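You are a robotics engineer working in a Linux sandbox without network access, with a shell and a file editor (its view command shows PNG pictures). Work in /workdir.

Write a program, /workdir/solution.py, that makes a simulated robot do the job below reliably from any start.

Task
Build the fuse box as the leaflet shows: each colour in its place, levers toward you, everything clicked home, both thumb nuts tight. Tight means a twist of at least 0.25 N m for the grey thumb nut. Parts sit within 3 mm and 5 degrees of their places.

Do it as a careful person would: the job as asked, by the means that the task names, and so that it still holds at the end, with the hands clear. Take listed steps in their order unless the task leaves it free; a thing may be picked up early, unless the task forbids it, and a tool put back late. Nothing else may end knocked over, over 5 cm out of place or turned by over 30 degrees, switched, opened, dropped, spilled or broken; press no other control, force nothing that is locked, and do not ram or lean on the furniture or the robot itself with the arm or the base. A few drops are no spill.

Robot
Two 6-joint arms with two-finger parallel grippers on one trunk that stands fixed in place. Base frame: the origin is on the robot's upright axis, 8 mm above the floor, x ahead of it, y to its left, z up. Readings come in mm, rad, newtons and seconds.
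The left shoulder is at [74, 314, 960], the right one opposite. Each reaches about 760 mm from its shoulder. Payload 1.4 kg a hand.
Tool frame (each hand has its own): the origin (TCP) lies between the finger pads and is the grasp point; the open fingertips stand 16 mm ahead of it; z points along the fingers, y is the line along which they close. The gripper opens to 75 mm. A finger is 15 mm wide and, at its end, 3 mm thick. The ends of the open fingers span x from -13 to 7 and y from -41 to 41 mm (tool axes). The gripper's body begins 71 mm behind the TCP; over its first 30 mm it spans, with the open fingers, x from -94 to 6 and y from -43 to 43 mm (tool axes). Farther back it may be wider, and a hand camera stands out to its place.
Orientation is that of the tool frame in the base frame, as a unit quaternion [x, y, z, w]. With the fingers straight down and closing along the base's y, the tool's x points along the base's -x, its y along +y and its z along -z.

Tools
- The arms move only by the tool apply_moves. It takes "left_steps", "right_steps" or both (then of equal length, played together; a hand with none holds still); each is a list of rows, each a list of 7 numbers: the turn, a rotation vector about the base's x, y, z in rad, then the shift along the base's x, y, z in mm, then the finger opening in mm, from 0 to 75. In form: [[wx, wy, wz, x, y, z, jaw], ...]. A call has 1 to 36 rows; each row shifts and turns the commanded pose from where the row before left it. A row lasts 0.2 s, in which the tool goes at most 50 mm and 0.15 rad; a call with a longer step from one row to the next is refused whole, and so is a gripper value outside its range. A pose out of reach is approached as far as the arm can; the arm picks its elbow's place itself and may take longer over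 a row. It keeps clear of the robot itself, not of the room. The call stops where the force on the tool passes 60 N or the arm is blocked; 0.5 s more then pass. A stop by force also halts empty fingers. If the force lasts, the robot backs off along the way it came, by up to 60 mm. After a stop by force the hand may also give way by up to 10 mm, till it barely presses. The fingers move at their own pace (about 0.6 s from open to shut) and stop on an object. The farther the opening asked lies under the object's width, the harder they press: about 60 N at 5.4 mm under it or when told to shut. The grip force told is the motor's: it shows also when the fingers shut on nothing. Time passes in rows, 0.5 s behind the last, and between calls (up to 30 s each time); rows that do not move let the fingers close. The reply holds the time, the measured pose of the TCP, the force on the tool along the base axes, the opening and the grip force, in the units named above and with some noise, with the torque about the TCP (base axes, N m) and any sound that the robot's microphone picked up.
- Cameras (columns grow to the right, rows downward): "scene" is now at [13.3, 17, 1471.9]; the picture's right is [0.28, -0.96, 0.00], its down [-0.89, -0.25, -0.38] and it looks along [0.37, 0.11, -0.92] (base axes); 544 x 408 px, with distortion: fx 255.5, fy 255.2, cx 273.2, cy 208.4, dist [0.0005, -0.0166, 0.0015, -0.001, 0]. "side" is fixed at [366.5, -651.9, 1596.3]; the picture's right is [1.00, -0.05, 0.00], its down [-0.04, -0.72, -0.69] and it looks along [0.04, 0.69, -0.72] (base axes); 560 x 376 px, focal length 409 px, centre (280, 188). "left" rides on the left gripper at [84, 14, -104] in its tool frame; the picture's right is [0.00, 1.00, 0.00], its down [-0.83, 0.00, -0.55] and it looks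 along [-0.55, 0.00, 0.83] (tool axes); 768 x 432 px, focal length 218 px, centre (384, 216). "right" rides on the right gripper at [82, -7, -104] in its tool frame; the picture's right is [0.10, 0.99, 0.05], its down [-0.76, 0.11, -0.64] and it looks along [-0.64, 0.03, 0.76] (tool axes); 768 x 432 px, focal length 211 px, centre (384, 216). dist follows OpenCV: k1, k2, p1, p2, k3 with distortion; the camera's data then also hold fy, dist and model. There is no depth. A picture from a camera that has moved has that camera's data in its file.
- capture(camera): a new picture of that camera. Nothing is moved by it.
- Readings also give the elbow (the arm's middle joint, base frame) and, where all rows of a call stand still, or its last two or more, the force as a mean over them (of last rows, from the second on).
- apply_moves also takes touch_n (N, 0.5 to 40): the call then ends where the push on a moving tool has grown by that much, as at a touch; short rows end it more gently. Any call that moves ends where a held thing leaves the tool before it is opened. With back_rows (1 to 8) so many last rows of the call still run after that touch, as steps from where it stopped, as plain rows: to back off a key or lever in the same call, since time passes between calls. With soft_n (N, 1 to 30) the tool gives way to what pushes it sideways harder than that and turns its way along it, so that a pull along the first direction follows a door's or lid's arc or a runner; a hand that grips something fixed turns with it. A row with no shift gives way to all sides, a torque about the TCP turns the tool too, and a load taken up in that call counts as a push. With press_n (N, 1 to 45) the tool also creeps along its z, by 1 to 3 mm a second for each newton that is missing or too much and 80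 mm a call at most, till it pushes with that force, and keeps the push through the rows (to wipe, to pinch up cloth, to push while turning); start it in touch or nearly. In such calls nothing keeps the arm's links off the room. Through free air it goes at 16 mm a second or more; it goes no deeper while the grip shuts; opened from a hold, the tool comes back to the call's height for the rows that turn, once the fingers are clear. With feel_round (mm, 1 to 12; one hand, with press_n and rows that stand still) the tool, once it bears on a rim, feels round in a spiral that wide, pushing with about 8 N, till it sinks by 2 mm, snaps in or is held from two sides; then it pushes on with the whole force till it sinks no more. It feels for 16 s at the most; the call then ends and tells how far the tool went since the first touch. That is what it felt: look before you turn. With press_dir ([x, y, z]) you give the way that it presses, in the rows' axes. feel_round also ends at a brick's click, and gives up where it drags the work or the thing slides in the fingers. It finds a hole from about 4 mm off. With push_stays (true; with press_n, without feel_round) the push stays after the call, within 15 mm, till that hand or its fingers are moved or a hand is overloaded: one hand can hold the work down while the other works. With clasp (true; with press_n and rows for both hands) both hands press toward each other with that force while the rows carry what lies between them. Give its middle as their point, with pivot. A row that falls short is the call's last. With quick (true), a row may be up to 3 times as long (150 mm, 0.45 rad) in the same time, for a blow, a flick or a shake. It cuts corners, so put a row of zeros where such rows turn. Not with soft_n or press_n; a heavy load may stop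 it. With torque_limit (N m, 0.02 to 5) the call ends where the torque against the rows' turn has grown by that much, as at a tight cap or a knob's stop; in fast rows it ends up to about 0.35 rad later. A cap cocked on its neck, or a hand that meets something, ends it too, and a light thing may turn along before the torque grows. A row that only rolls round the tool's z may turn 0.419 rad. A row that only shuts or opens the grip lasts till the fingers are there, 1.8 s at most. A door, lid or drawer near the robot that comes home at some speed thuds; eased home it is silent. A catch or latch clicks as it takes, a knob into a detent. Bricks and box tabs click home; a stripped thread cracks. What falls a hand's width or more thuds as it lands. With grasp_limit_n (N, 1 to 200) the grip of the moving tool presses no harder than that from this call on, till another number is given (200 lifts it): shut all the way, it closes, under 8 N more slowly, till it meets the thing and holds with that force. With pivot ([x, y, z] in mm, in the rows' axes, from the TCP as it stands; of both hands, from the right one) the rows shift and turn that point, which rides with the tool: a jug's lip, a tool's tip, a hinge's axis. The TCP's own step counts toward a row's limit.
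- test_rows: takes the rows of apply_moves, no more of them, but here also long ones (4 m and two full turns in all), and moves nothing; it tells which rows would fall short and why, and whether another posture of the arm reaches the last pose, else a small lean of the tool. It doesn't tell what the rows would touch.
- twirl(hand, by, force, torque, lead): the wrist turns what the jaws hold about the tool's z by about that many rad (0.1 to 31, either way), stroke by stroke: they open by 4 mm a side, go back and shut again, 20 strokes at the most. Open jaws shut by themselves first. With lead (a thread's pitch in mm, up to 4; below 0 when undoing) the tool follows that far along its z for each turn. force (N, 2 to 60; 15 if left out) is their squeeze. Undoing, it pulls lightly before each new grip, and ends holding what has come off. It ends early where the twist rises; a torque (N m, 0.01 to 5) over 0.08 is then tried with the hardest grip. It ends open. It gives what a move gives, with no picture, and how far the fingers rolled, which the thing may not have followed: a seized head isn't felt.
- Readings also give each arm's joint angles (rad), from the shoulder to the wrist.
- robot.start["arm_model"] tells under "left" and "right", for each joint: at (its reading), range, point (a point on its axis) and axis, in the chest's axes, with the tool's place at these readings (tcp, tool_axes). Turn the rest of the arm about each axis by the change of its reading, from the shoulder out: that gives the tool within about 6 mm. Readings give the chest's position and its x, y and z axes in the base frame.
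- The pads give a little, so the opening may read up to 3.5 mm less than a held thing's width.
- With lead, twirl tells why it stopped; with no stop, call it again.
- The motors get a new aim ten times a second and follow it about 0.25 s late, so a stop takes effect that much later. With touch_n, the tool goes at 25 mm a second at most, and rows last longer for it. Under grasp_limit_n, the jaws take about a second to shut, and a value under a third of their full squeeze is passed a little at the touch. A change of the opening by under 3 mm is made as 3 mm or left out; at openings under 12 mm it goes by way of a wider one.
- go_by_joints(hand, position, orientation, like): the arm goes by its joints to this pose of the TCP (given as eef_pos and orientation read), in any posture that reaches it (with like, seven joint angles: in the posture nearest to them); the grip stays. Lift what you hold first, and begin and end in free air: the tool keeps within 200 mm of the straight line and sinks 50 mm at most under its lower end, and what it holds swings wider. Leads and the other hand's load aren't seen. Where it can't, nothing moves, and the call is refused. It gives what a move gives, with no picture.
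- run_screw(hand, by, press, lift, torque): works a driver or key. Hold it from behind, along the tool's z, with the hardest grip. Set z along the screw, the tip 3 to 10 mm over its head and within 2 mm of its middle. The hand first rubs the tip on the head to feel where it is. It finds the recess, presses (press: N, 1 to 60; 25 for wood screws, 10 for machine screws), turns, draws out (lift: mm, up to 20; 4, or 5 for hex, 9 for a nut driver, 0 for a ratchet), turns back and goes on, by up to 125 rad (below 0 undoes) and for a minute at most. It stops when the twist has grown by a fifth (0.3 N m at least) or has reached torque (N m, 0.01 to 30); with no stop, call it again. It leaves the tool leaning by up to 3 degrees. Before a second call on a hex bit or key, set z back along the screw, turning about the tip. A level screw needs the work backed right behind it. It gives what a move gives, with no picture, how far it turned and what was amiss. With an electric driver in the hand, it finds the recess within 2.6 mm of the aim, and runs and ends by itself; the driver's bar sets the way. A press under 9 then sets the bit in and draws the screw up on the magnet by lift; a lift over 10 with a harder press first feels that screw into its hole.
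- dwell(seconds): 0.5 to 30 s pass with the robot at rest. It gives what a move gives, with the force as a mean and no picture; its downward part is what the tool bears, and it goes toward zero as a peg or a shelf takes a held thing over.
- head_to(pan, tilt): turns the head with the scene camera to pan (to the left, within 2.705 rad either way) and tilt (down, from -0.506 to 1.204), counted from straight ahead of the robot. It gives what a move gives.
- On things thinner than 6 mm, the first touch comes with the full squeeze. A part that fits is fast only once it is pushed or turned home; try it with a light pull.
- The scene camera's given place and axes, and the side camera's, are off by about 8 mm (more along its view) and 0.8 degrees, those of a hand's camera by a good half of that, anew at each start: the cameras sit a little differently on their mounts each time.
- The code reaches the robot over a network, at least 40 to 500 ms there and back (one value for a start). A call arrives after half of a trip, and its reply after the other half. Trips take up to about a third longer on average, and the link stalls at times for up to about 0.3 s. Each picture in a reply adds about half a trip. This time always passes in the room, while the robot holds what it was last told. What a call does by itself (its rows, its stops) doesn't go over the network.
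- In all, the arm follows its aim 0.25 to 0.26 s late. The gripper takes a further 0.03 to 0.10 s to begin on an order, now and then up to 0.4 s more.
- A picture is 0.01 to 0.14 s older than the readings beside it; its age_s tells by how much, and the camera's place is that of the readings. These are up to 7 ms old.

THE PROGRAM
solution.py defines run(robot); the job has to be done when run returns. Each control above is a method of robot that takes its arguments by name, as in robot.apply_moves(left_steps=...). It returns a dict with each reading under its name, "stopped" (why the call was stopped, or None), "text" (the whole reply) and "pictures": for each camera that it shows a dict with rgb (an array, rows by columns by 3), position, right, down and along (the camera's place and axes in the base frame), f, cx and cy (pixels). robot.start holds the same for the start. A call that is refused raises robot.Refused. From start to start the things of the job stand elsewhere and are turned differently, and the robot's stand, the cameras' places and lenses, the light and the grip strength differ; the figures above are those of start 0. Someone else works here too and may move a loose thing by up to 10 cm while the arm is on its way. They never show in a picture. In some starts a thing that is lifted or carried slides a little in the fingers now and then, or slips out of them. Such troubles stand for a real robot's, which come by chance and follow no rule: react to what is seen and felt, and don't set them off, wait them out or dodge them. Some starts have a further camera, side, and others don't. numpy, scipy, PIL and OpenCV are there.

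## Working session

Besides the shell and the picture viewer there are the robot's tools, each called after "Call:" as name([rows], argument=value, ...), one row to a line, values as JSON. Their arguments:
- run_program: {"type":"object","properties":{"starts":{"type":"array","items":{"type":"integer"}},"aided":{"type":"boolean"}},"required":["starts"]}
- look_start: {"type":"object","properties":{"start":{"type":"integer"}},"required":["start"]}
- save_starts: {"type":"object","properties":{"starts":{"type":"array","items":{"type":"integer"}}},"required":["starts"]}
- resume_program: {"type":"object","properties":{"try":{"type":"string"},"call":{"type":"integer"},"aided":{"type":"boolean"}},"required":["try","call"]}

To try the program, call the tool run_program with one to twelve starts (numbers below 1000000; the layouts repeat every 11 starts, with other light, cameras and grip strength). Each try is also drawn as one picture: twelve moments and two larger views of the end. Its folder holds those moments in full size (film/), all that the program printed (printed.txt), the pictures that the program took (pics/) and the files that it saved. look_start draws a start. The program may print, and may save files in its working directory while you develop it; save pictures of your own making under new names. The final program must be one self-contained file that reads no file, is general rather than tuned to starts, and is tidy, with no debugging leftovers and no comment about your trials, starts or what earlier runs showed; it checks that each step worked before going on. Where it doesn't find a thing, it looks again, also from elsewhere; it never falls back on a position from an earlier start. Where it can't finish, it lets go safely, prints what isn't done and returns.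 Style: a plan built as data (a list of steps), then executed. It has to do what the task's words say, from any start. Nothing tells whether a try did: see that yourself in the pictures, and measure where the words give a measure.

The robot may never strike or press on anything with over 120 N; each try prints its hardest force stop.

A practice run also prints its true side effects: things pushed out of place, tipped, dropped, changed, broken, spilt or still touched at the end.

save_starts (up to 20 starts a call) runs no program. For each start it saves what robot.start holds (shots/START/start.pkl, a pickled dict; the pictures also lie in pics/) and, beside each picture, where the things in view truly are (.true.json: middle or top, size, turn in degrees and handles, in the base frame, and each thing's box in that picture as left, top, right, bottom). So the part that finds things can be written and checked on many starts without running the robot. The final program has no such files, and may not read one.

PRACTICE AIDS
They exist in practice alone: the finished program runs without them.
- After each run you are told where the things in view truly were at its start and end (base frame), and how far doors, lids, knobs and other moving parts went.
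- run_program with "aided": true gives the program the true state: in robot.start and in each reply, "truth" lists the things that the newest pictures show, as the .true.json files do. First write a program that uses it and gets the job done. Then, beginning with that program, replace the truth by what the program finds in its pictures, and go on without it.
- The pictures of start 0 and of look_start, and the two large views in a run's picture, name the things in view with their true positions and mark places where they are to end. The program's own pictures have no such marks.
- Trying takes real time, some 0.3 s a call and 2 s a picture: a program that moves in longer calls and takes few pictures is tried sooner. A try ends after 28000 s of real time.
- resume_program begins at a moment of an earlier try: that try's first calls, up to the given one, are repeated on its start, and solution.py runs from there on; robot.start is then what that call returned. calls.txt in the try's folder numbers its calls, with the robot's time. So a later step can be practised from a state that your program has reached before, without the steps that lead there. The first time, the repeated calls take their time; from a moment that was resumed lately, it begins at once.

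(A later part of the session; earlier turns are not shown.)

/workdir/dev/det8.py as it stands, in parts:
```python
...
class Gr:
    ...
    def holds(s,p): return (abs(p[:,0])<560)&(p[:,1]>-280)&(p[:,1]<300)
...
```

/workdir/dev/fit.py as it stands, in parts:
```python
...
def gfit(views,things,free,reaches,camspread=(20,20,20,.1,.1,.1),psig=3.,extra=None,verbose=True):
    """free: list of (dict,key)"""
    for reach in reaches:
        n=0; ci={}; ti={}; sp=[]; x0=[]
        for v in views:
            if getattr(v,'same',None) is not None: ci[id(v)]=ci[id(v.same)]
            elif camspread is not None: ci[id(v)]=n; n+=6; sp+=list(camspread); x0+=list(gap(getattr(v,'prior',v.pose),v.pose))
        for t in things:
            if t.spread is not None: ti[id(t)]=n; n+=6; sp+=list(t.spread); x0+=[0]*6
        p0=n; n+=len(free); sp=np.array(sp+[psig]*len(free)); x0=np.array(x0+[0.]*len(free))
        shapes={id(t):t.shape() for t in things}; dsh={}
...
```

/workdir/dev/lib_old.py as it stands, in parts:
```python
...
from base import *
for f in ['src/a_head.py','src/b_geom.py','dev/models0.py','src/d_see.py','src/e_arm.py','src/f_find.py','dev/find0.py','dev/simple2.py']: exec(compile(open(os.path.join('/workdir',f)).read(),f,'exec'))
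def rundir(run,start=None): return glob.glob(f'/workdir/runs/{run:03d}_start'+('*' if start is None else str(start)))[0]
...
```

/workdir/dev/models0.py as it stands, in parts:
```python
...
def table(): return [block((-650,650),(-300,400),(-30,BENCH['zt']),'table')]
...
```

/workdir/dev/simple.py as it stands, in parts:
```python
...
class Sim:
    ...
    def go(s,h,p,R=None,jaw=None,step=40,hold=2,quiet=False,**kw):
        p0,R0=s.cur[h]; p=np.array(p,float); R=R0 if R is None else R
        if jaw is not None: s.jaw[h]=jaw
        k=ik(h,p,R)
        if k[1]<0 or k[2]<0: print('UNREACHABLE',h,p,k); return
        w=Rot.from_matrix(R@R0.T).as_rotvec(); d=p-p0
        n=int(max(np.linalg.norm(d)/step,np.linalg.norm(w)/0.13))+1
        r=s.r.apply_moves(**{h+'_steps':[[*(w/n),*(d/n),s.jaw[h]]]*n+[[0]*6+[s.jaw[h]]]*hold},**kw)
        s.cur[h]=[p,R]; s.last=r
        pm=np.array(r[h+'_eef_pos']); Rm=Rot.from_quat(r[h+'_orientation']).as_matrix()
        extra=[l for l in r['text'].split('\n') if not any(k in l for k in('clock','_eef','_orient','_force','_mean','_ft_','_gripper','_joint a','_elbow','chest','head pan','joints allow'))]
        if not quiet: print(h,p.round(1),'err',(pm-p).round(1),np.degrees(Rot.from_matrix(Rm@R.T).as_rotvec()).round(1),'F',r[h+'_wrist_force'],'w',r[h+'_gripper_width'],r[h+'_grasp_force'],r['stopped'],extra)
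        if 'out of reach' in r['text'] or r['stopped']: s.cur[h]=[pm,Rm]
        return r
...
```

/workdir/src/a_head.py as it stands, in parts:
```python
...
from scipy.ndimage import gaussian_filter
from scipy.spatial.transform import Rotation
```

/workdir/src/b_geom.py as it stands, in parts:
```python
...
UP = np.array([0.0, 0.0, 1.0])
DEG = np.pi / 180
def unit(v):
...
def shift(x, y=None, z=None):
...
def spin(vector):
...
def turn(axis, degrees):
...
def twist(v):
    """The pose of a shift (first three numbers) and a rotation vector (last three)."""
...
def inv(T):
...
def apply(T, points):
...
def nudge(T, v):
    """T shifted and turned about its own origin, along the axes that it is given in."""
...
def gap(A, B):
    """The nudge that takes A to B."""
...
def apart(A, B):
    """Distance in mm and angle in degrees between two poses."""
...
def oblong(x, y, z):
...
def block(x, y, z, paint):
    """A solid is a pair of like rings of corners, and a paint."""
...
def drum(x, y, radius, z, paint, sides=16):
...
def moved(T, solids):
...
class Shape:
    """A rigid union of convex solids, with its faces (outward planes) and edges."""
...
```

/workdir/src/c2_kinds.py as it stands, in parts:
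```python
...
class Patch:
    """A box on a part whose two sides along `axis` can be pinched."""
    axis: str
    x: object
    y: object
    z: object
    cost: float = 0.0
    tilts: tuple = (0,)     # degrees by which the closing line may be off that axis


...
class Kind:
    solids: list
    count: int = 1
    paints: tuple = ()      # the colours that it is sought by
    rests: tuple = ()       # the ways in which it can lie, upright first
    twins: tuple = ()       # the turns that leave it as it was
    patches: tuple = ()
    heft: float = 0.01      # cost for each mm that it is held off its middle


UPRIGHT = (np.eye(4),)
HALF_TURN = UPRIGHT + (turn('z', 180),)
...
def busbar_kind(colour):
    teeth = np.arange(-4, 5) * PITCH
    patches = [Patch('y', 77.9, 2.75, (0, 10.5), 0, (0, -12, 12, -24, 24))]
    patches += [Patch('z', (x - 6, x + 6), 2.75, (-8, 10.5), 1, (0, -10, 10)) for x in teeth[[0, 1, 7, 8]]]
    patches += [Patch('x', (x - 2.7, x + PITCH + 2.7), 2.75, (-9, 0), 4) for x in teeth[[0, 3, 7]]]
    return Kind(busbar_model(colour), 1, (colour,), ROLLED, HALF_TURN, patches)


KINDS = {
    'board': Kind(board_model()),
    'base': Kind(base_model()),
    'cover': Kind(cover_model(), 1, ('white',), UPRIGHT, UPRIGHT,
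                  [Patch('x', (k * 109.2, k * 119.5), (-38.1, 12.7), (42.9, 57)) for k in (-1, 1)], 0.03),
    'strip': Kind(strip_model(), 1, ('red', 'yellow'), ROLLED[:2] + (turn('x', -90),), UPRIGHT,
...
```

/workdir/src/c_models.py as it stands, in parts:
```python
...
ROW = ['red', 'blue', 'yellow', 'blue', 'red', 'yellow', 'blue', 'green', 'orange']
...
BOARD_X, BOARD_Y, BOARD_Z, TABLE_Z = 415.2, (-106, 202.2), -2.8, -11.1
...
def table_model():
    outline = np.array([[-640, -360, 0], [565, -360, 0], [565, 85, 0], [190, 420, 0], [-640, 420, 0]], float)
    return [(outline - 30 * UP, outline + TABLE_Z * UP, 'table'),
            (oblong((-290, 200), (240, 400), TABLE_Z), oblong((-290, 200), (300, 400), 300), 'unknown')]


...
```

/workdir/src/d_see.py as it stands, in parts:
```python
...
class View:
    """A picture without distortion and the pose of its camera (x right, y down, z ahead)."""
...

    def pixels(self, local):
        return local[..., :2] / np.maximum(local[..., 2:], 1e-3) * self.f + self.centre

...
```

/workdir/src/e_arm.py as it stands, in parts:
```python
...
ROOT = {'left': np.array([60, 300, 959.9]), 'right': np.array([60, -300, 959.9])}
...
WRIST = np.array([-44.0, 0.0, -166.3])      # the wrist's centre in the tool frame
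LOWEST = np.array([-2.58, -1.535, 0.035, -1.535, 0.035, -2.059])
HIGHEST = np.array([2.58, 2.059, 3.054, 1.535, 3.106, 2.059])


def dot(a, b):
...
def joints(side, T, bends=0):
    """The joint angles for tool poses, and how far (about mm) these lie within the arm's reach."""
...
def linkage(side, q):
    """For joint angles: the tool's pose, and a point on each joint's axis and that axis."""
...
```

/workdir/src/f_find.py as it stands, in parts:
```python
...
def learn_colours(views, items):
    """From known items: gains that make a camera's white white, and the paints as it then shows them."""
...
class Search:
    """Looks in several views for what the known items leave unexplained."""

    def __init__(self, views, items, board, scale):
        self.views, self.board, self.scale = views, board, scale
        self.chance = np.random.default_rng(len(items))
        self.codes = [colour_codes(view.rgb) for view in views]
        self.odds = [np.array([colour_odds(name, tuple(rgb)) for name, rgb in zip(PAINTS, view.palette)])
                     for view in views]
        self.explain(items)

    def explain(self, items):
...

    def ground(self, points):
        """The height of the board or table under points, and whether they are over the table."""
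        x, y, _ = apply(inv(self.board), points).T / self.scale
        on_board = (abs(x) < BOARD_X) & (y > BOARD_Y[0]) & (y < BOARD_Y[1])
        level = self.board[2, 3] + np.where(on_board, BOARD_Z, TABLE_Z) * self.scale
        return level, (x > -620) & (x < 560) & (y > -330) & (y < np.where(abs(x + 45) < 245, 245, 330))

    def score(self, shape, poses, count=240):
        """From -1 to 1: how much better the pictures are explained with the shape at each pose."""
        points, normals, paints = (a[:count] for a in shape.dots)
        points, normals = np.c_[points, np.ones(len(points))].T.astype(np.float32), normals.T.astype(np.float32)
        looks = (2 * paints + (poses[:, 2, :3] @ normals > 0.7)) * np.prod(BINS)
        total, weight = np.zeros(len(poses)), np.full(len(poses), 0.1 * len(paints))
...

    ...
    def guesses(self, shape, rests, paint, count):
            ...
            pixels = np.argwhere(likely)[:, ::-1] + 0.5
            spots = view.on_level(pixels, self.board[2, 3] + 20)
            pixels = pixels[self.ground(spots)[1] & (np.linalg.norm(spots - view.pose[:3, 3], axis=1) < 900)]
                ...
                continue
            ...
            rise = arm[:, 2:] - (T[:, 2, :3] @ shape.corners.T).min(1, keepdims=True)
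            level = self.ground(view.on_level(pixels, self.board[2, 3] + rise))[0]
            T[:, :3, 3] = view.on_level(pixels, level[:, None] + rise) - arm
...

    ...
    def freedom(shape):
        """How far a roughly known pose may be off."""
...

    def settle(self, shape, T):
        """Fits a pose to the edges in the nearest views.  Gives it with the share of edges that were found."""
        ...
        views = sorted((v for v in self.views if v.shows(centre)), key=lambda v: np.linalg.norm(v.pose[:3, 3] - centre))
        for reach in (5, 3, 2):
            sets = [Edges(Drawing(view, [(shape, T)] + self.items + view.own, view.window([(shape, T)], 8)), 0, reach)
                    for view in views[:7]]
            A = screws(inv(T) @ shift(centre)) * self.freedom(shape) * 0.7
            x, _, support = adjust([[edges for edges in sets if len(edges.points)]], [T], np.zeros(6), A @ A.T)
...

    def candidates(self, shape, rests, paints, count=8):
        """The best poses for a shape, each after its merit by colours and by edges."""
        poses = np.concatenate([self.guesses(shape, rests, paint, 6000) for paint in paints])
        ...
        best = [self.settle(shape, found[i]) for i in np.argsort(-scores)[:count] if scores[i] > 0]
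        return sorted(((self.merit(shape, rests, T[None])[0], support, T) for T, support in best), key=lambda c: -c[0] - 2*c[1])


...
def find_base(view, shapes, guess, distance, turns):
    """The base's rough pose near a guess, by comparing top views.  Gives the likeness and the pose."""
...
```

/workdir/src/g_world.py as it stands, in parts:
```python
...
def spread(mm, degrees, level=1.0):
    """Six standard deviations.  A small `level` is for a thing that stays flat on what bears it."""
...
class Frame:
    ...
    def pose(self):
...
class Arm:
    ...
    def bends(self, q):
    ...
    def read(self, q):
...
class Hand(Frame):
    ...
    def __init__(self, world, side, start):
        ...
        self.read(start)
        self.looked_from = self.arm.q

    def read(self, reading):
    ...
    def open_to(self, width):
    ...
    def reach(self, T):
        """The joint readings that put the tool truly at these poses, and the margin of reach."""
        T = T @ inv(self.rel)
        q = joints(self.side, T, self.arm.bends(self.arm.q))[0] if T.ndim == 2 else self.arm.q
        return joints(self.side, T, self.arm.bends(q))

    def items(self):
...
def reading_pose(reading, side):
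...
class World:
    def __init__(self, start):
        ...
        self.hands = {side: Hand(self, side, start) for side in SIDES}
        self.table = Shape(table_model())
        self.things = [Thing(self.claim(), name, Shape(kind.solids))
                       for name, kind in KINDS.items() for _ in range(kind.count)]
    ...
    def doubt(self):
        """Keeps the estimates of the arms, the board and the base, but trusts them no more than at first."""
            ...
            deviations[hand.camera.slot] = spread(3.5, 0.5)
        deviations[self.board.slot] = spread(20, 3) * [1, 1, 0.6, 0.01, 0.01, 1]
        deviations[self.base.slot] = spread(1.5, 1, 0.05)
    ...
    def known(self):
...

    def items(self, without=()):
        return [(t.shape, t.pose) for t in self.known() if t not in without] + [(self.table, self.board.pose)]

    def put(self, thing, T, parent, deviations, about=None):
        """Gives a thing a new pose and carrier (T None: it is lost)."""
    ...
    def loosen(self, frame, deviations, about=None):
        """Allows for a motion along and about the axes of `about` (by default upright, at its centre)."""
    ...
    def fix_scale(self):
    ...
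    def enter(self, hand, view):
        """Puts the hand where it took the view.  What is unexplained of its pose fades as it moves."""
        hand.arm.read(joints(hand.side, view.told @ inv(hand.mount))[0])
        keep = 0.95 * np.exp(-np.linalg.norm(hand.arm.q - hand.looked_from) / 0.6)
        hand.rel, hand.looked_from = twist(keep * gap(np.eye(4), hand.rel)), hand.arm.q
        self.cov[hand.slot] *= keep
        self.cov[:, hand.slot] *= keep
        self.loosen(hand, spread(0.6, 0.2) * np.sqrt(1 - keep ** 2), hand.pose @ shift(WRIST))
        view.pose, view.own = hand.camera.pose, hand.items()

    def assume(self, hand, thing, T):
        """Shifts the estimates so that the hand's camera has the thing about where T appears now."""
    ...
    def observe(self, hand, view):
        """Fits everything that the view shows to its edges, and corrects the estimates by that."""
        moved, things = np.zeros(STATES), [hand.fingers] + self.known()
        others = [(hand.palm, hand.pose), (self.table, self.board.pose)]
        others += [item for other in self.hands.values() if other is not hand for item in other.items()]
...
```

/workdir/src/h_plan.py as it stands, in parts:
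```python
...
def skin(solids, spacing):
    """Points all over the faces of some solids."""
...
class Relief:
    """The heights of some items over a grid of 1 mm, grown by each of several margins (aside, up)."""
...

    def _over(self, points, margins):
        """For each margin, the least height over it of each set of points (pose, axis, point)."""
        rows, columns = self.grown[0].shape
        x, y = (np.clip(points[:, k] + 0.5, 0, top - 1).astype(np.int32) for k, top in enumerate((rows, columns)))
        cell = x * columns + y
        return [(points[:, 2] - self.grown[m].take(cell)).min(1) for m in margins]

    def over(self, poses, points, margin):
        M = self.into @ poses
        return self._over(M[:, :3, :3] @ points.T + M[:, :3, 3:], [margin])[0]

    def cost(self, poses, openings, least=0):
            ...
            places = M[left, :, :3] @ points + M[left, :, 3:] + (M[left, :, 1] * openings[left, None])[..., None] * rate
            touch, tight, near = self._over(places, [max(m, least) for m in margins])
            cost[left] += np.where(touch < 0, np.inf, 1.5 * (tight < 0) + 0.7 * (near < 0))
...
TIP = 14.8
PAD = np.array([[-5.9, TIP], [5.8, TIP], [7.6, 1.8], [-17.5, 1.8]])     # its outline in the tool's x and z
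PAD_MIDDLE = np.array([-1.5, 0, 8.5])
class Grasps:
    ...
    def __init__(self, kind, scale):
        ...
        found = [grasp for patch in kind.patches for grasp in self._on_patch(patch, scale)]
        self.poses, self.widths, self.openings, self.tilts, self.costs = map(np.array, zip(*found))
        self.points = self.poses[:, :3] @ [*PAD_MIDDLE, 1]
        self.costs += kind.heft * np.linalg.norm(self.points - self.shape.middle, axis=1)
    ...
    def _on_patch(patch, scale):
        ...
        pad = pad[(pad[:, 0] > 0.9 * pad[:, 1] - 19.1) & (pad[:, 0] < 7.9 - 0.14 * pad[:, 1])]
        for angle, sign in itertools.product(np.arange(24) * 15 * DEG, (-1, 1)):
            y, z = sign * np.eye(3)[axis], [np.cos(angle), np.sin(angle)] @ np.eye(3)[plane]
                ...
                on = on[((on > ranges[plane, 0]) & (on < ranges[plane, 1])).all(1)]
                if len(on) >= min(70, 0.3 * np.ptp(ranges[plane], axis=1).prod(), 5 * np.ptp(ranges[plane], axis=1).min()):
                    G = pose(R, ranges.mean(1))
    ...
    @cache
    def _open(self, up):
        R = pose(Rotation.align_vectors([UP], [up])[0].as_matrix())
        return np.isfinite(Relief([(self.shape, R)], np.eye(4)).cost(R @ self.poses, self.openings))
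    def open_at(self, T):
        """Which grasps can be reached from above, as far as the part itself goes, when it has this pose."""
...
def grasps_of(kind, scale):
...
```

View /workdir/v/a.png

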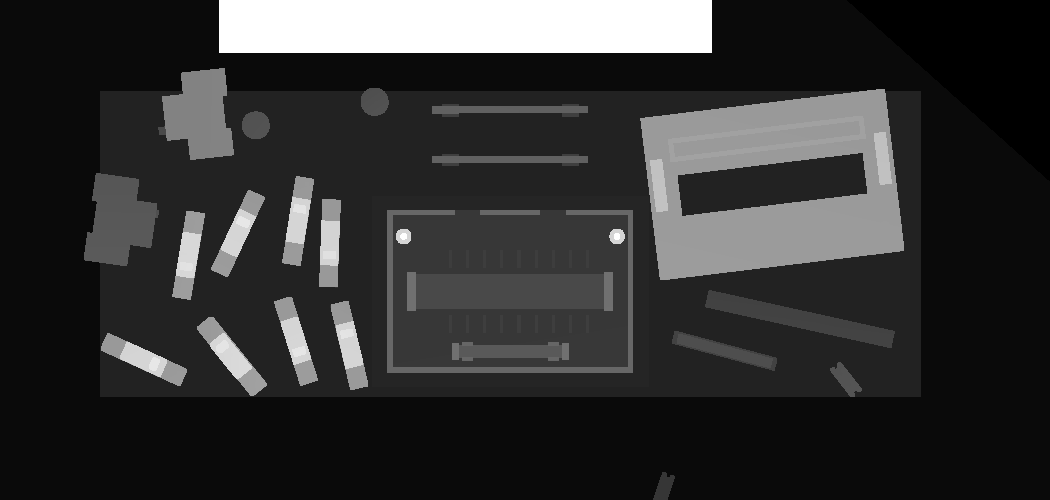

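```bash
cd /workdir && export OMP_NUM_THREADS=1 && python3 - <<'E'
s=open('src/h_plan.py').read()
s=s.replace('''        self.poses, self.widths, self.openings, self.tilts, self.costs = map(np.array, zip(*found))
''','''        self.poses, self.widths, self.slants, self.costs = map(np.array, zip(*found))
        self.openings = np.maximum(self.widths + 9, 15)
''')
a=s.index("                if len(on) >= min(70"); b=s.index("    @cache\n    def _open")
s=s[:a]+'''                if len(on) >= enough:
                    G = pose(R, ranges.mean(1))
                    G[plane, 3] = place
                    yield G, width, patch.slant, patch.cost + 150 / len(on)

'''+s[b:]
s=s.replace("        for angle, sign in itertools","        sizes = np.ptp(ranges[plane], axis=1)\n        enough = min(70, 0.25 * sizes.prod(), 5 * sizes.min())\n        for angle, sign in itertools")
s+='''

def raised(T, height):
    return shift(0, 0, height) @ T


def reach_cost(hand, poses):
    q, margin = hand.reach(poses)
    return np.where((margin > 3) & (np.sin(q[..., 4]) > 0.3), 10 / np.maximum(margin, 3), np.inf)


BALLS = np.array([[-2, 0, 5, 16], [-12, 0, -18, 26], [-25, 0, -45, 40], [-43, 0, -80, 66], [-44, 0, -160, 55],
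                  [82, 0, -104, 32]], float)     # centres and radii of balls that hold a hand


def hands_gap(first, second):
    """About the least distance between two hands, for each pair of their poses."""
    a, b = ((T[:, :3, :3] @ BALLS[:, :3].T + T[:, :3, 3:]).transpose(2, 0, 1) for T in (first, second))
    return np.min([cdist(a[i], b[j]) - BALLS[i, 3] - BALLS[j, 3] for i, j in np.ndindex(len(a), len(b))], axis=0)


@dataclass
class Leg:
    """One action on a part's way: 'pick', 'lay', 'pass' or 'fit'."""
    action: str
    pose: np.ndarray = None     # of the part
    hand: Hand = None           # the hand that takes it
    grasp: int = None
    slant: float = 0.0
    cost: float = 0.0


class Route:
    """Finds the next leg for a part.  A hold is a hand and a grasp; costs are arrays over all holds."""
    LAY, PASS = 6.0, 14.0

    def __init__(self, world, part, goals, shunned):
        self.world, self.part, self.goals, self.kind = world, part, goals, KINDS[part.kind]
        self.grasps, self.hands = grasps_of(part.kind, world.scale), list(world.hands.values())
        self.relief, self.poses = world.relief([part]), self.grasps.poses.copy()
        self.taking = self.grasps.costs + np.zeros((2, 1))
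        for hand, grasp in shunned:
            self.taking[self.hands.index(hand)] += 4 * np.exp(-self.unlike(self.poses[grasp]) / 15)
        self.held = None
        if part.parent in self.hands:
            self.held = self.hands.index(part.parent), np.argmin(self.unlike(inv(part.rel)))
            self.poses[self.held[1]] = inv(part.rel)

    def unlike(self, G):
        return np.linalg.norm((self.poses - G)[:, :3] * [30, 30, 30, 1], axis=(1, 2))

    def at(self, T, relief, tools=None):
        """The cost of each hold when the part has this pose."""
        cost, some = np.full((2, len(self.poses)), np.inf), self.grasps.open_at(T)
        tools = T @ self.poses if tools is None else tools
        if self.held:
            own = tools[self.held[1]]
            some[self.held[1]] = own[2, 2] < -0.1 and abs(own[2, 1]) < 0.45
        some = np.flatnonzero(some)
        for i, hand in enumerate(self.hands):
            cost[i, some] = np.maximum(reach_cost(hand, tools[some]), reach_cost(hand, raised(tools[some], 35)))
        if relief:
            some = np.flatnonzero(np.isfinite(cost).any(0))
            cost[:, some] += np.maximum(relief.cost(tools[some], self.grasps.openings[some]),
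                                        relief.cost(tools[some], self.grasps.widths[some]))
        return cost + 1.5 * (1 + tools[:, 2, 2])

    def pick_ups(self):
        """The ways to take the part from where it lies: its pose (or a twin), a slant, and the costs."""
        ways = []
        for twin, slant in itertools.product(self.kind.twins, (0, -10, 10, -20, 20)):
            if abs(slant) <= self.grasps.slants.max():
                T = self.part.pose @ twin
                tools = self.off_ground(slanted(T, self.poses, slant))
                cost = self.at(T, self.relief, tools) + np.where(abs(slant) <= self.grasps.slants, slant ** 2 / 40, np.inf)
                ways.append((T, slant, cost))
        return ways

    def off_ground(self, tools):
        """The tool poses, raised by up to 1.5 mm where the fingertips would scrape."""
        tools = tools.copy()
        tips = tools[:, 2, 3] + (tools[:, 2, :3:2] @ PAD.T).min(1) - abs(tools[:, 2, 1]) * (self.grasps.openings / 2 + 3.4)
        tools[:, 2, 3] += np.clip(self.world.ground(tools[:, :3, 3])[0] + 0.2 - tips, 0, 1.5 + 12 * abs(tools[:, 2, 1]))
        return tools

    def lay_bys(self):
        """Poses on free level ground where the part could be laid to be taken anew, with rough costs."""
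        shape, board = self.part.shape, self.world.board.pose
        spots = np.mgrid[250:520:20, -460:461:20, 0:1].reshape(3, -1).T.astype(float)
        spots[:, 2] = self.world.ground(spots)[0]
        ring = skin([drum(0, 0, min(shape.radius, 60) + 45, (22, 23), 'hand', 8)], 25)
        poses = np.tile(np.eye(4), (len(spots), 1, 1))
        poses[:, :3, 3] = spots
        crowded, found = 90 * (self.relief.over(poses, ring + 8 * UP, 4) < 0), []
        for rest in self.kind.lays or self.kind.rests:
            rest = rest @ shift(-shape.middle)
            x, y, z = apply(rest, shape.corners).max(0)
            foot, rest = skin([block(x, y, (0, 0), 'hand')], 12), raised(rest, z)
            floor = Relief([(Shape([block(30, 30, (-1, 0), 'wood')], 9), np.eye(4))], np.eye(4))
            low = floor.cost(rest @ self.poses, self.grasps.openings)
            for heading in range(0, 360, 30):
                poses[:, :3, :3] = (board @ turn('z', heading))[:3, :3]
                level = self.relief.over(poses, foot, 3) > -9
                borne = self.relief.highest(poses, foot * 0.9) < 1
                for anchor in ([350, 0], [360, 220], [360, -220]):
                    cost = np.where(level & borne, np.linalg.norm(spots[:, :2] - anchor, axis=1) + crowded, np.inf)
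                    if np.isfinite(cost.min()):
                        T = poses[np.argmin(cost)] @ rest
                        found.append((T, self.at(T, None) + low))
        return found

    def passes(self, givers, value):
        """For the holds in `givers`: the cost onward if the other hand takes the part in the air, and how."""
        air = np.tile(shift(400, 0, self.world.board.pose[2, 3] + 190), (500, 1, 1))
        air[:, :3, :3] = Rotation.random(len(air), random_state=0).as_matrix()
        air = air @ shift(-self.part.shape.middle)
        cost, legs = np.full(value.shape, np.inf), {}
        for i, j in ((0, 1), (1, 0)):
            onward = value[j] + self.taking[j]
            gives, takes = np.flatnonzero(givers[i]), np.argsort(onward)[:min(300, np.isfinite(onward).sum())]
            if not len(gives) or not len(takes):
                continue
            ease = []
            for hand, some in ((self.hands[i], gives), (self.hands[j], takes)):
                tools = air[:, None] @ self.poses[some]
                inward = -np.sign(ROOT[hand.side][1]) * tools[..., 1, 2]
                ease.append((reach_cost(hand, tools) < 0.4) & (tools[..., 2, 2] < -0.15) & (inward > 0.1))
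            common, room = ease[0].T.astype(np.float32) @ ease[1], hands_gap(self.poses[gives], self.poses[takes])
            total = np.where((common > 0) & (room > 3), onward[takes] + 15 / np.maximum(room, 3) + 2 / (common + 1), np.inf)
            for a, b in enumerate(total.argmin(1)):
                cost[i, gives[a]] = total[a, b] + self.PASS
                legs[i, gives[a]] = Leg('pass', air[np.argmax(ease[0][:, a] & ease[1][:, b])], self.hands[j], takes[b])
        return cost, legs

    def next_leg(self):
        pick_ups = [] if self.held else self.pick_ups()
        start = np.min([cost + self.taking for *_, cost in pick_ups] + [self.taking + np.inf], axis=0)
        if self.held:
            start[self.held] = 0
        off_middle = np.linalg.norm((self.grasps.points - self.part.shape.middle)[:, :2], axis=1)
        ends = np.array([self.at(T, self.relief) for T in self.goals])
        ends += 0.03 * (off_middle - off_middle.min()) + 2 * (1 + self.poses[:, 2, 2])
        value = ends.min(0)
        stages = [(value, lambda hold: Leg('fit', self.goals[ends[:, hold[0], hold[1]].argmin()]))]
        if (start + value).min() > start.min() + value.min() + self.LAY or not np.isfinite((start + value).min()):
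            stages += self.detours(start, value)
        value, leg_for = min(stages, key=lambda stage: (start + stage[0]).min())
        hold = np.unravel_index(np.argmin(start + value), value.shape)
        if not np.isfinite(start[hold] + value[hold]):
            return None
        if self.held:
            leg = leg_for(hold)
        else:
            T, slant, _ = min(pick_ups, key=lambda way: way[2][hold])
            leg = Leg('pick', T, self.hands[hold[0]], hold[1], slant)
        leg.cost = start[hold] + value[hold]
        return leg

    def detours(self, start, direct):
        """The costs onward with ever more changes of hold, each with a function that tells the first of them."""
        poses, costs = map(np.array, zip(*self.lay_bys()))
        checked, stages = set(), []

        def lay(value):
            while True:
                onward = (costs + value + self.taking).min((1, 2)) + self.LAY
                total = costs + onward[:, None, None]
                best = np.argmin((total + start).min((1, 2)))
                if best in checked:
                    stages.append((total.min(0), lambda hold: Leg('lay', poses[total[:, hold[0], hold[1]].argmin()])))
                    return np.minimum(value, total.min(0))
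                checked.add(best)
                costs[best] = self.at(poses[best], self.relief)

        once = lay(direct)
        value = lay(once)
        if (start + value).min() > start.min() + direct.min() + self.PASS + self.LAY:
            givers = np.isfinite(start) | np.isfinite(costs).any(0) & (self.taking < self.taking.min() + 5)
            cost, legs = self.passes(givers & (once > direct.min() + self.PASS), once)
            stages.append((cost, lambda hold: legs[hold]))
            lay(lay(np.minimum(value, cost)))
        return stages


def slanted(T, grasps, slant):
    """Tool poses for grasps on a part at T, swung about a line through the pads along the part's length."""
    tools, R = T @ grasps, spin(T[:3, 0] * slant * DEG)
    pads = tools[..., :3, :] @ [*PAD_MIDDLE, 1]
    tools[..., :3, :3] = R @ tools[..., :3, :3]
    tools[..., :3, 3] = pads - tools[..., :3, :3] @ PAD_MIDDLE
    return tools
'''
s=s.replace('''    def _over(self, points, margins):
        """For each margin, the least height over it of each set of points (pose, axis, point)."""
        rows, columns = self.grown[0].shape
        x, y = (np.clip(points[:, k] + 0.5, 0, top - 1).astype(np.int32) for k, top in enumerate((rows, columns)))
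        cell = x * columns + y
        return [(points[:, 2] - self.grown[m].take(cell)).min(1) for m in margins]

    def over(self, poses, points, margin):
        M = self.into @ poses
        return self._over(M[:, :3, :3] @ points.T + M[:, :3, 3:], [margin])[0]
''','''    def _over(self, points, margins):
        """For each margin, the heights over it of points given by pose, axis and point."""
        rows, columns = self.grown[0].shape
        x, y = (np.clip(points[:, k] + 0.5, 0, top - 1).astype(np.int32) for k, top in enumerate((rows, columns)))
        cell = x * columns + y
        return [points[:, 2] - self.grown[m].take(cell) for m in margins]

    def over(self, poses, points, margin):
        M = self.into @ poses
        return self._over(M[:, :3, :3] @ points.T + M[:, :3, 3:], [margin])[0]
''').replace("touch, tight, near = self._over(places, [max(m, least) for m in margins])","touch, tight, near = (h.min(1) for h in self._over(places, [max(m, least) for m in margins]))")
s=s.replace("self.relief.over(poses, ring + 8 * UP, 4) < 0","self.relief.over(poses, ring + 8 * UP, 4).min(1) < 0").replace("self.relief.over(poses, foot, 3) > -9","self.relief.over(poses, foot, 3).min(1) > -9").replace("self.relief.highest(poses, foot * 0.9) < 1","self.relief.over(poses, foot * 0.9, 0).max(1) < 1")
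open('src/h_plan.py','w').write(s)

s=open('src/c2_kinds.py').read()
s=s.replace("    tilts: tuple = (0,)     # degrees by which the closing line may be off that axis","    slant: float = 0.0      # degrees by which the closing line may be off that axis at first")
s=s.replace("0, (0, -12, 12, -24, 24))","0, 20)").replace("1, (0, -10, 10))","1, 10)")
s=s.replace("    heft: float = 0.01      # cost for each mm that it is held off its middle\n","    heft: float = 0.01      # cost for each mm that it is held off its middle\n    lays: tuple = ()        # the ways in which it is safely laid down, if not all of them\n")
s=s.replace("ROLLED, HALF_TURN, patches)\n","ROLLED, HALF_TURN, patches, lays=(turn('x', 90), turn('x', -90)))\n")
open('src/c2_kinds.py','w').write(s)

s=open('src/a_head.py').read().replace("from scipy.spatial.transform","from scipy.spatial.distance import cdist\nfrom scipy.spatial.transform"); open('src/a_head.py','w').write(s)

s=open('src/c_models.py').read()
s=s.replace('''    return [(outline - 30 * UP, outline + TABLE_Z * UP, 'table'),
            (oblong((-290, 200), (240, 400), TABLE_Z), oblong((-290, 200), (300, 400), 300), 'unknown')]
''','''    return [(outline - 30 * UP, outline + TABLE_Z * UP, 'table')]


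def leaflet_model(half, paint):
    return moved(turn('x', -30), [block(half, (0, 2), (0, 1.414 * half), paint)])


def trunk_model():
    return [block((0, 180), 420, (800, 905), 'hand'), block((0, 130), 230, (800, 1500), 'hand')]
''')
open('src/c_models.py','w').write(s)

s=open('src/f_find.py').read()
s=s.replace('''    def __init__(self, views, items, board, scale):
        self.views, self.board, self.scale = views, board, scale
        self.chance = np.random.default_rng(len(items))
''','''    def __init__(self, views, world):
        self.views, self.ground, self.chance = views, world.ground, world.chance
        self.level = world.board.pose[2, 3]
''').replace("        self.explain(items)\n","        self.explain(world.items())\n").replace("self.board[2, 3] + 20","self.level + 20").replace("self.board[2, 3] + rise","self.level + rise")
a=s.index("    def ground(self"); b=s.index("    def score(")
s=s[:a]+s[b:]
s=s.replace('''        return sorted(((self.merit(shape, rests, T[None])[0], support, T) for T, support in best), key=lambda c: -c[0] - 2*c[1])''',
'''        best = [(self.merit(shape, rests, T[None])[0] + 2 * support, T) for T, support in best if support > 0.13]
        return max(best, key=lambda pair: pair[0], default=(0, None))''').replace("def candidates(self","def best(self").replace('"""The best poses for a shape, each after its merit by colours and by edges."""','"""The best pose for a shape, after its merit by colours and by edges."""')
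s=s.replace("def settle(self, shape, T):","def settle(self, shape, T, reaches=(5, 3, 2)):").replace("for reach in (5, 3, 2):","for reach in reaches:").replace("* self.freedom(shape) * 0.7","* self.freedom(shape) * max(0.7, reach / 6)")
open('src/f_find.py','w').write(s)

s=open('src/g_world.py').read()
s=s.replace('''        self.table = Shape(table_model())
''','''        self.chance = np.random.default_rng(0)
        self.table, self.leaflet, self.leaflet_rel = Shape(table_model()), None, shift(-45, 238, TABLE_Z)
        self.leaflet = Shape(leaflet_model(230, 'unknown'))
''').replace("self.table, self.leaflet, self.leaflet_rel = Shape(table_model()), None, shift(-45, 238, TABLE_Z)\n        self.leaflet = Shape(leaflet_model(230, 'unknown'))","self.table, self.trunk = Shape(table_model()), Shape(trunk_model())\n        self.leaflet, self.leaflet_rel = Shape(leaflet_model(230, 'unknown')), shift(-45, 238, TABLE_Z)")
s=s.replace('''    def items(self, without=()):
        return [(t.shape, t.pose) for t in self.known() if t not in without] + [(self.table, self.board.pose)]
''','''    def scenery(self):
        return [(self.table, self.board.pose), (self.leaflet, self.board.pose @ self.leaflet_rel)]

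    def held_by(self, hand):
        return next((part for part in self.known() if part.parent is hand), None)

    def items(self, without=()):
        """What stands and lies about, as shapes with poses."""
        resting = [thing for thing in self.known() if thing not in without and not isinstance(thing.parent, Hand)]
        return [(thing.shape, thing.pose) for thing in resting] + self.scenery()

    def moving_items(self):
        held = [part for part in self.known() if isinstance(part.parent, Hand)]
        return [(part.shape, part.pose) for part in held] + [item for hand in self.hands.values() for item in hand.items()]

    def relief(self, without=(), extra=()):
        return Relief(self.items(without) + [(self.trunk, np.eye(4)), *extra], self.base.pose)

    def ground(self, points):
        """The height of the board or table under points, and whether they are over the open table."""
        x, y, _ = apply(inv(self.board.pose), points).T / self.scale
        on_board = (abs(x) < BOARD_X) & (y > BOARD_Y[0]) & (y < BOARD_Y[1])
        level = self.board.pose[2, 3] + np.where(on_board, BOARD_Z * self.scale, TABLE_Z)
        return level, (x > -620) & (x < 560) & (y > -330) & (y < np.where(abs(x + 45) < 245, 255, 330))
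''')
s=s.replace("spread(20, 3) * [1, 1, 0.6, 0.01, 0.01, 1]","spread(20, 3) * [1, 1, 0.6, 0, 0, 1]")
s=s.replace('''        keep = 0.95 * np.exp(-np.linalg.norm(hand.arm.q - hand.looked_from) / 0.6)
        hand.rel, hand.looked_from = twist(keep * gap(np.eye(4), hand.rel)), hand.arm.q
        self.cov[hand.slot] *= keep
        self.cov[:, hand.slot] *= keep
        self.loosen(hand, spread(0.6, 0.2) * np.sqrt(1 - keep ** 2), hand.pose @ shift(WRIST))
        view.pose, view.own = hand.camera.pose, hand.items()
''','''        for each in self.hands.values():
            keep = 0.95 * np.exp(-np.linalg.norm(each.arm.q - each.looked_from) / 0.6)
            each.rel, each.looked_from = twist(keep * gap(np.eye(4), each.rel)), each.arm.q
            self.cov[each.slot] *= keep
            self.cov[:, each.slot] *= keep
            self.loosen(each, spread(0.6, 0.2) * np.sqrt(1 - keep ** 2), each.pose @ shift(WRIST))
        view.pose = hand.camera.pose
''')
s=s.replace("others = [(hand.palm, hand.pose), (self.table, self.board.pose)]","others = [(hand.palm, hand.pose)] + self.scenery()").replace("view.pose, view.own = hand.camera.pose, hand.items()","view.pose, view.own = hand.camera.pose, self.moving_items()")
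s=s.replace('''        T = T @ inv(self.rel)
        q = joints(self.side, T, self.arm.bends(self.arm.q))[0] if T.ndim == 2 else self.arm.q
        return joints(self.side, T, self.arm.bends(q))
''','''        if T.ndim > 2:
            return joints(self.side, T, self.arm.bends(STRETCHED))
        T = T @ inv(self.rel)
        return joints(self.side, T, self.arm.bends(joints(self.side, T, self.arm.bends(self.arm.q))[0]))
''')
s=s.replace("        self.looked_from = self.arm.q\n","        self.looked_from, self.aim, self.jaw = self.arm.q, reading_pose(start, side), 75.0\n")
open('src/g_world.py','w').write(s)
s=open('src/e_arm.py').read()
s=s.replace("3.106, 2.059])\n","3.106, 2.059])\nSTRETCHED = np.array([0, 1.0, 1.2, 0.6, 1.57, 0])     # a usual posture at work\n")
open('src/e_arm.py','w').write(s)
E
cat > src/i_move.py <<'E'


# --------------------------------------------------------------------------------------------
# Moving and looking
# --------------------------------------------------------------------------------------------

class Setback(Exception):
    """An action did not work out; the step looks again and tries anew."""


def facing(side, point):
    """The tool at a point, fingers down, camera toward the arm's root."""
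    x, y, _ = np.asarray(point) - ROOT[side]
    return shift(point) @ turn('z', np.arctan2(y, x) / DEG) @ turn('y', 180)


def between(A, B, mm, degrees=6.0):
    """Poses on the straight way from A to B, at most so far apart."""
    distance, angle = apart(A, B)
    count = int(max(distance / mm, angle / degrees)) + 1
    return [nudge(A, gap(A, B) * (k + 1) / count) for k in range(count)]


def swing(side, a, b, mm=42.0, degrees=7.8):
    """Poses on the way from one set of joint angles to another, at most so far apart."""
    poses = linkage(side, np.linspace(a, b, 21))[0]
    distance, angle = np.max([apart(A, B) for A, B in zip(poses, poses[1:])], axis=0) * 20
    return list(linkage(side, np.linspace(a, b, int(max(distance / mm, angle / degrees)) + 2)[1:])[0])


class Crew:
    """The robot's two hands at work in the world."""

    def __init__(self, robot):
        self.robot, self.world = robot, World(robot.start)
        self.hands = list(self.world.hands.values())
        self.clicks = 0

    def other(self, hand):
        return self.hands[hand is self.hands[0]]

    def play(self, hand, aims, rest=1, **options):
        """Leads the hand through these aims, which are poses as the arm reads them.  Returns the last reply."""
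        aims = [hand.aim, *aims]
        aims += aims[-1:] * rest
        rows = [[*np.roll(gap(A, B), 3).tolist(), float(hand.jaw)] for A, B in zip(aims, aims[1:])]
        for first in range(0, len(rows), 36):
            reply = self.robot.apply_moves(**{hand.side + '_steps': rows[first:first + 36]}, **options)
            hand.aim = aims[min(first + 36, len(rows))]
            self.clicks += 'click' in reply['text']
            for each in self.hands:
                each.read(reply)
            if reply['stopped'] or 'out of reach' in reply['text']:
                hand.aim = reading_pose(reply, hand.side)
                if not options:
                    raise Setback(f"the {hand.side} arm stopped: {reply['stopped'] or 'out of reach'}")
                break
        return reply

    def open(self, hand, width):
        hand.jaw = min(width, 75.0)
        self.play(hand, [], rest=2)

    def aim_for(self, hand, T):
        """The aim that brings the tool truly to a pose, or as near to it as the arm reaches."""
        for _ in range(40):
            q, margin = hand.reach(T)
            if margin > 1:
                return linkage(hand.side, q)[0]
            if (q > LOWEST + 0.01).all() and (q < HIGHEST - 0.01).all():
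                T = shift(-3 * unit((apply(T, WRIST) - ROOT[hand.side]) * [1, 1, 0])) @ T
            else:
                q = np.clip(q, LOWEST + 0.02, HIGHEST - 0.02)
                T = linkage(hand.side, q + hand.arm.bends(q))[0] @ hand.rel
        raise Setback('a pose is out of reach')

    def aimed_pose(self, hand):
        """Where the tool would truly be if it were at its aim."""
        q = joints(hand.side, hand.aim)[0]
        return linkage(hand.side, q + hand.arm.bends(q))[0] @ hand.rel

    def straight(self, hand, A, B, pace):
        aims = [self.aim_for(hand, T) for T in [A] + between(A, B, pace)]
        return [T for a, b in zip(aims, aims[1:]) for T in between(a, b, 40)]

    def line(self, hand, T, pace=20.0, **options):
        return self.play(hand, self.straight(hand, self.aimed_pose(hand), T, pace), **options)

    def step(self, hand, vector, pace=20.0, **options):
        return self.line(hand, shift(vector) @ self.aimed_pose(hand), pace, **options)

    def settle(self, hand, T, tolerance, points=None, tries=8):
        """Corrects the aim till the points (tool frame) are where this pose has them.  Returns their miss."""
        points = np.array([[0, -15, TIP], [0, 15, TIP]]) if points is None else points
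        for attempt in range(tries + 1):
            miss = np.linalg.norm((apply(T, points) - apply(hand.pose, points)) * [1, 1, 0.5], axis=1).max()
            if miss < tolerance * (1 + 0.05 * attempt) or attempt == tries:
                return miss
            self.line(hand, nudge(self.aimed_pose(hand), gap(hand.pose, T) * (0.9 if miss > 2 else 0.65)))

    def room_between(self, hand, poses):
        """About the least distance from the other arm, for each of these poses of a hand."""
        other = self.other(hand)
        shares = np.linspace(0, 1, 5)[:, None]

        def forearm(each, tools):
            points = linkage(each.side, joints(each.side, tools)[0])[1]
            return np.concatenate([points[:, 2:3] * shares + points[:, 3:4] * (1 - shares),
                                   (tools[:, :3] @ [-30, 0, -70, 1])[:, None]], 1)

        arms = np.linalg.norm(forearm(hand, poses)[:, :, None] - forearm(other, other.pose[None])[0], axis=-1)
        return np.minimum(hands_gap(poses, other.pose[None])[:, 0], arms.reshape(len(poses), -1)[:, :-1].min(1) - 110)

    def free(self, hand, poses, relief):
        """Whether the hand, with what it holds, is well clear of everything at each pose."""
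        poses, part = np.array(poses), self.world.held_by(hand)
        clear = np.isfinite(relief.cost(poses, hand.width, 3) + relief.cost(poses, max(hand.jaw, hand.width), 3))
        if part:
            clear &= relief.over(poses @ part.rel, skin(part.shape.solids, 12), 3).min(1) > 0
        return clear

    def clear_above(self, hand, T, relief):
        """The lowest pose over T at which the hand is well clear."""
        poses = [raised(T, height) for height in range(0, 200, 4)]
        return poses[np.argmax(np.r_[self.free(hand, poses, relief)[:-1], True])]

    def travel(self, hand, T, relief):
        """Takes the hand to a pose that is well clear, over whatever is in the way."""
        start = self.aimed_pose(hand)
        lifted = self.clear_above(hand, start, relief)
        for extra in (None, 0, 25, 50, 80, 120, 170):
            level = -np.inf if extra is None else max(lifted[2, 3], T[2, 3]) + extra
            A, B = (raised(end, max(level - end[2, 3], 0)) for end in (lifted, T))
            up, down = self.straight(hand, start, A, 25), self.straight(hand, B, T, 25)
            a, b = (joints(hand.side, aim)[0] for aim in (up[-1], self.aim_for(hand, B)))
            way = np.array(swing(hand.side, a + hand.arm.bends(a), b + hand.arm.bends(b), 10, 4))
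            if self.free(hand, raised(way, 2), relief).all():
                if self.room_between(hand, way).min() < 12:
                    break
                return self.play(hand, up + swing(hand.side, a, b) + down)
        raise Setback(f'there is no free way for the {hand.side} hand')

    def park(self, hand):
        T = facing(hand.side, [240, 520 * np.sign(ROOT[hand.side][1]), 970])
        if apart(hand.aim, T)[0] > 60:
            self.travel(hand, T, self.world.relief())

    def snap(self, hand):
        view = View(self.robot.capture(camera=hand.side)['pictures'][hand.side])
        view.develop(hand.gain, hand.palette)
        return view

    def look(self, hand):
        view = self.snap(hand)
        self.world.enter(hand, view)
        self.world.observe(hand, view)
        return view

    def vantage(self, hand, target, distance, relief, toward=UP, unlike=()):
        """A tool pose whose camera sees the target from about this distance and direction, and its cost."""
        turns = np.array([turn('x', side) @ turn('y', -pitch) @ turn('z', roll) for side in (-50, -25, 0, 25, 50)
                          for pitch in range(-15, 61, 15) for roll in range(-105, 106, 30)])
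        rays = unit(np.array([[0, -0.3, 1], [-0.5, -0.25, 1], [0.5, -0.25, 1]]))
        factors = np.repeat([1, 1.25, 1.55, 1.9], len(rays))
        aims = apply(hand.camera.rel, np.tile(rays, (4, 1)) * distance * factors[:, None])
        poses = (facing(hand.side, target) @ turns[:, None] @ np.array([shift(-aim) for aim in aims])).reshape(-1, 4, 4)
        sight = (poses @ hand.camera.rel)[:, :3, 3] - target
        cost = 3 * np.tile(factors, len(turns)) - 4 * unit(sight) @ unit(toward) + reach_cost(hand, poses) * 2
        cost += 0.15 * abs(hand.reach(poses)[0] - hand.arm.q).max(1)
        for view in unlike:
            cost += 2.5 * np.exp(-(np.linalg.norm(unit(sight) - unit(view.pose[:3, 3] - target), axis=1) / 0.5) ** 2)
        some = np.argsort(cost)[:min(600, np.isfinite(cost).sum())]
        line = target + unit(sight[some])[:, None] * np.arange(25, 150, 8)[:, None]
        cost[some] += 4 * (relief.over(np.eye(4)[None], line.reshape(-1, 3), 0).reshape(len(some), -1).min(1) < 0)
        return poses[some], cost[some]

    def look_at(self, hand, target, distance, blind=False, **wishes):
        """Brings the camera before a target.  `blind`: keeps over the height that any part may have."""
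        self.go_before(hand, target, distance, blind, **wishes)
        return self.look(hand)

    def go_before(self, hand, target, distance, blind=False, **wishes):
        world = self.world
        poses, cost = self.vantage(hand, target, distance, world.relief(), **wishes)
        extra = [(Shape([block(600, 330, (0, blind), 'unknown')]), world.board.pose)] if blind else []
        extra += [(part.shape, part.pose) for part in [world.held_by(self.other(hand))] if part]
        relief = world.relief(extra=extra)
        if not world.held_by(hand):
            hand.jaw = 15.0
        cost += relief.cost(poses, 15, 4) + np.where(self.room_between(hand, poses) > 35, 0, np.inf)
        if not np.isfinite(cost.min()):
            raise Setback('there is no place to look from')
        self.travel(hand, poses[np.argmin(cost)], relief)

    def find_kit(self):
        """Finds the box roughly with the head's camera."""
        world = self.world
        for pan in (None, 0, -0.4, 0.4):
            if pan is not None:
                self.robot.head_to(pan=pan, tilt=1.1)
            view = View(self.robot.capture(camera='scene')['pictures']['scene'])
            likeness, T = find_base(view, world.kit_shapes(), shift(480, 0, 748) @ turn('z', -90), 360, range(-40, 41, 4))
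            if likeness > 0.45:
                world.put(world.board, T, None, spread(0, 0))
                world.put(world.base, T, world.board, spread(0, 0))
                return world.doubt()
        raise Setback('the box is not in sight')

    def tour(self, hand):
        """The spots that a hand looks at in a survey, with distances and directions."""
        k = -np.sign(ROOT[hand.side][1])
        spots = [(0, 0, 330, 0.3, -0.6), (0, 0, 280, 0.9, 0), (0, 0, 280, -0.3, -0.6), (70, 190, 250, 0, 0),
                 (230, 130, 260, -0.3, -0.1), (380, 130, 260, 0.5, -0.2), (400, -30, 260, 0.4, -0.2),
                 (300, -40, 250, 0, -0.7), (200, -70, 250, -0.2, 0)]
        board = self.world.board.pose
        return [(apply(board, [k * x, y, 10]), distance, board[:3, :3] @ [k * a, b, 1]) for x, y, distance, a, b in spots]

    def survey(self):
        """Learns the arms' errors, the kit's size and colours, and where the parts lie."""
        world, taken = self.world, []
        for hand in self.hands:
            home = facing(hand.side, [240, 520 * np.sign(ROOT[hand.side][1]), 970])
            self.play(hand, swing(hand.side, joints(hand.side, hand.aim)[0], joints(hand.side, home)[0]))
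        self.find_kit()
        for hand in self.hands:
            for number, (target, distance, toward) in enumerate(self.tour(hand)):
                self.go_before(hand, target, distance, 95 if number else 130, toward=toward)
                view = self.snap(hand)
                world.enter(hand, view)
                if number == 0 or number < 3 and not world.base.seen:
                    world.assume(hand, world.base, find_base(view, world.kit_shapes(), world.base.pose, 90, range(-9, 10, 3))[1])
                world.observe(hand, view)
                taken.append((hand, hand.width, view))
            self.park(hand)
            hand.gain, hand.palette = learn_colours([view for each, _, view in taken if each is hand], world.items())
        world.doubt()
        for hand, width, view in taken:
            parked = hand.arm.q
            view.develop(hand.gain, hand.palette)
            hand.open_to(width)
            world.enter(hand, view)
            world.observe(hand, view)
            hand.arm.read(parked)
        world.fix_scale()
        search = Search([view for *_, view in taken], world)
        search.explain(world.items()[:-1])
        T, support = search.settle(Shape(leaflet_model(208, 'white')), world.scenery()[-1][1], (12, 12, 8, 5, 3))
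        if support > 0.15:
            world.leaflet_rel = inv(world.board.pose) @ T
        self.spot(search, world.parts)

    def spot(self, search, parts):
        """Finds these parts in the search's views.  Devices that lie on their side are told apart last."""
        world = self.world
        for lying in (False, True):
            for part in parts:
                kind = KINDS[part.kind]
                if part.rel is not None or lying and part.kind not in ROW:
                    continue
                search.explain(world.items())
                rests = kind.rests[:1] if part.kind in ROW and not lying else kind.rests
                merit, T = search.best(part.shape, rests, kind.paints + ('white',) * lying)
                if merit > 0.45:
                    world.put(part, T, world.board, spread(1.0, 40 / part.shape.radius))
E
python3 - <<'E'
s=open('/workdir/src/d_see.py').read()
s=s.replace('''    def pixels(self, local):''','''    def develop(self, gain, palette):
        self.rgb, self.palette = np.minimum(self.rgb * gain, 255 * gain.min()), palette

    def pixels(self, local):''')
open('/workdir/src/d_see.py','w').write(s)
s=open('/workdir/src/g_world.py').read()
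s=s.replace('''    def scenery(self):''','''    def kit_shapes(self):
        return [self.base.shape, self.board.shape, self.table]

    def scenery(self):''')
open('/workdir/src/g_world.py','w').write(s)
E
```

```text
(no output)
```

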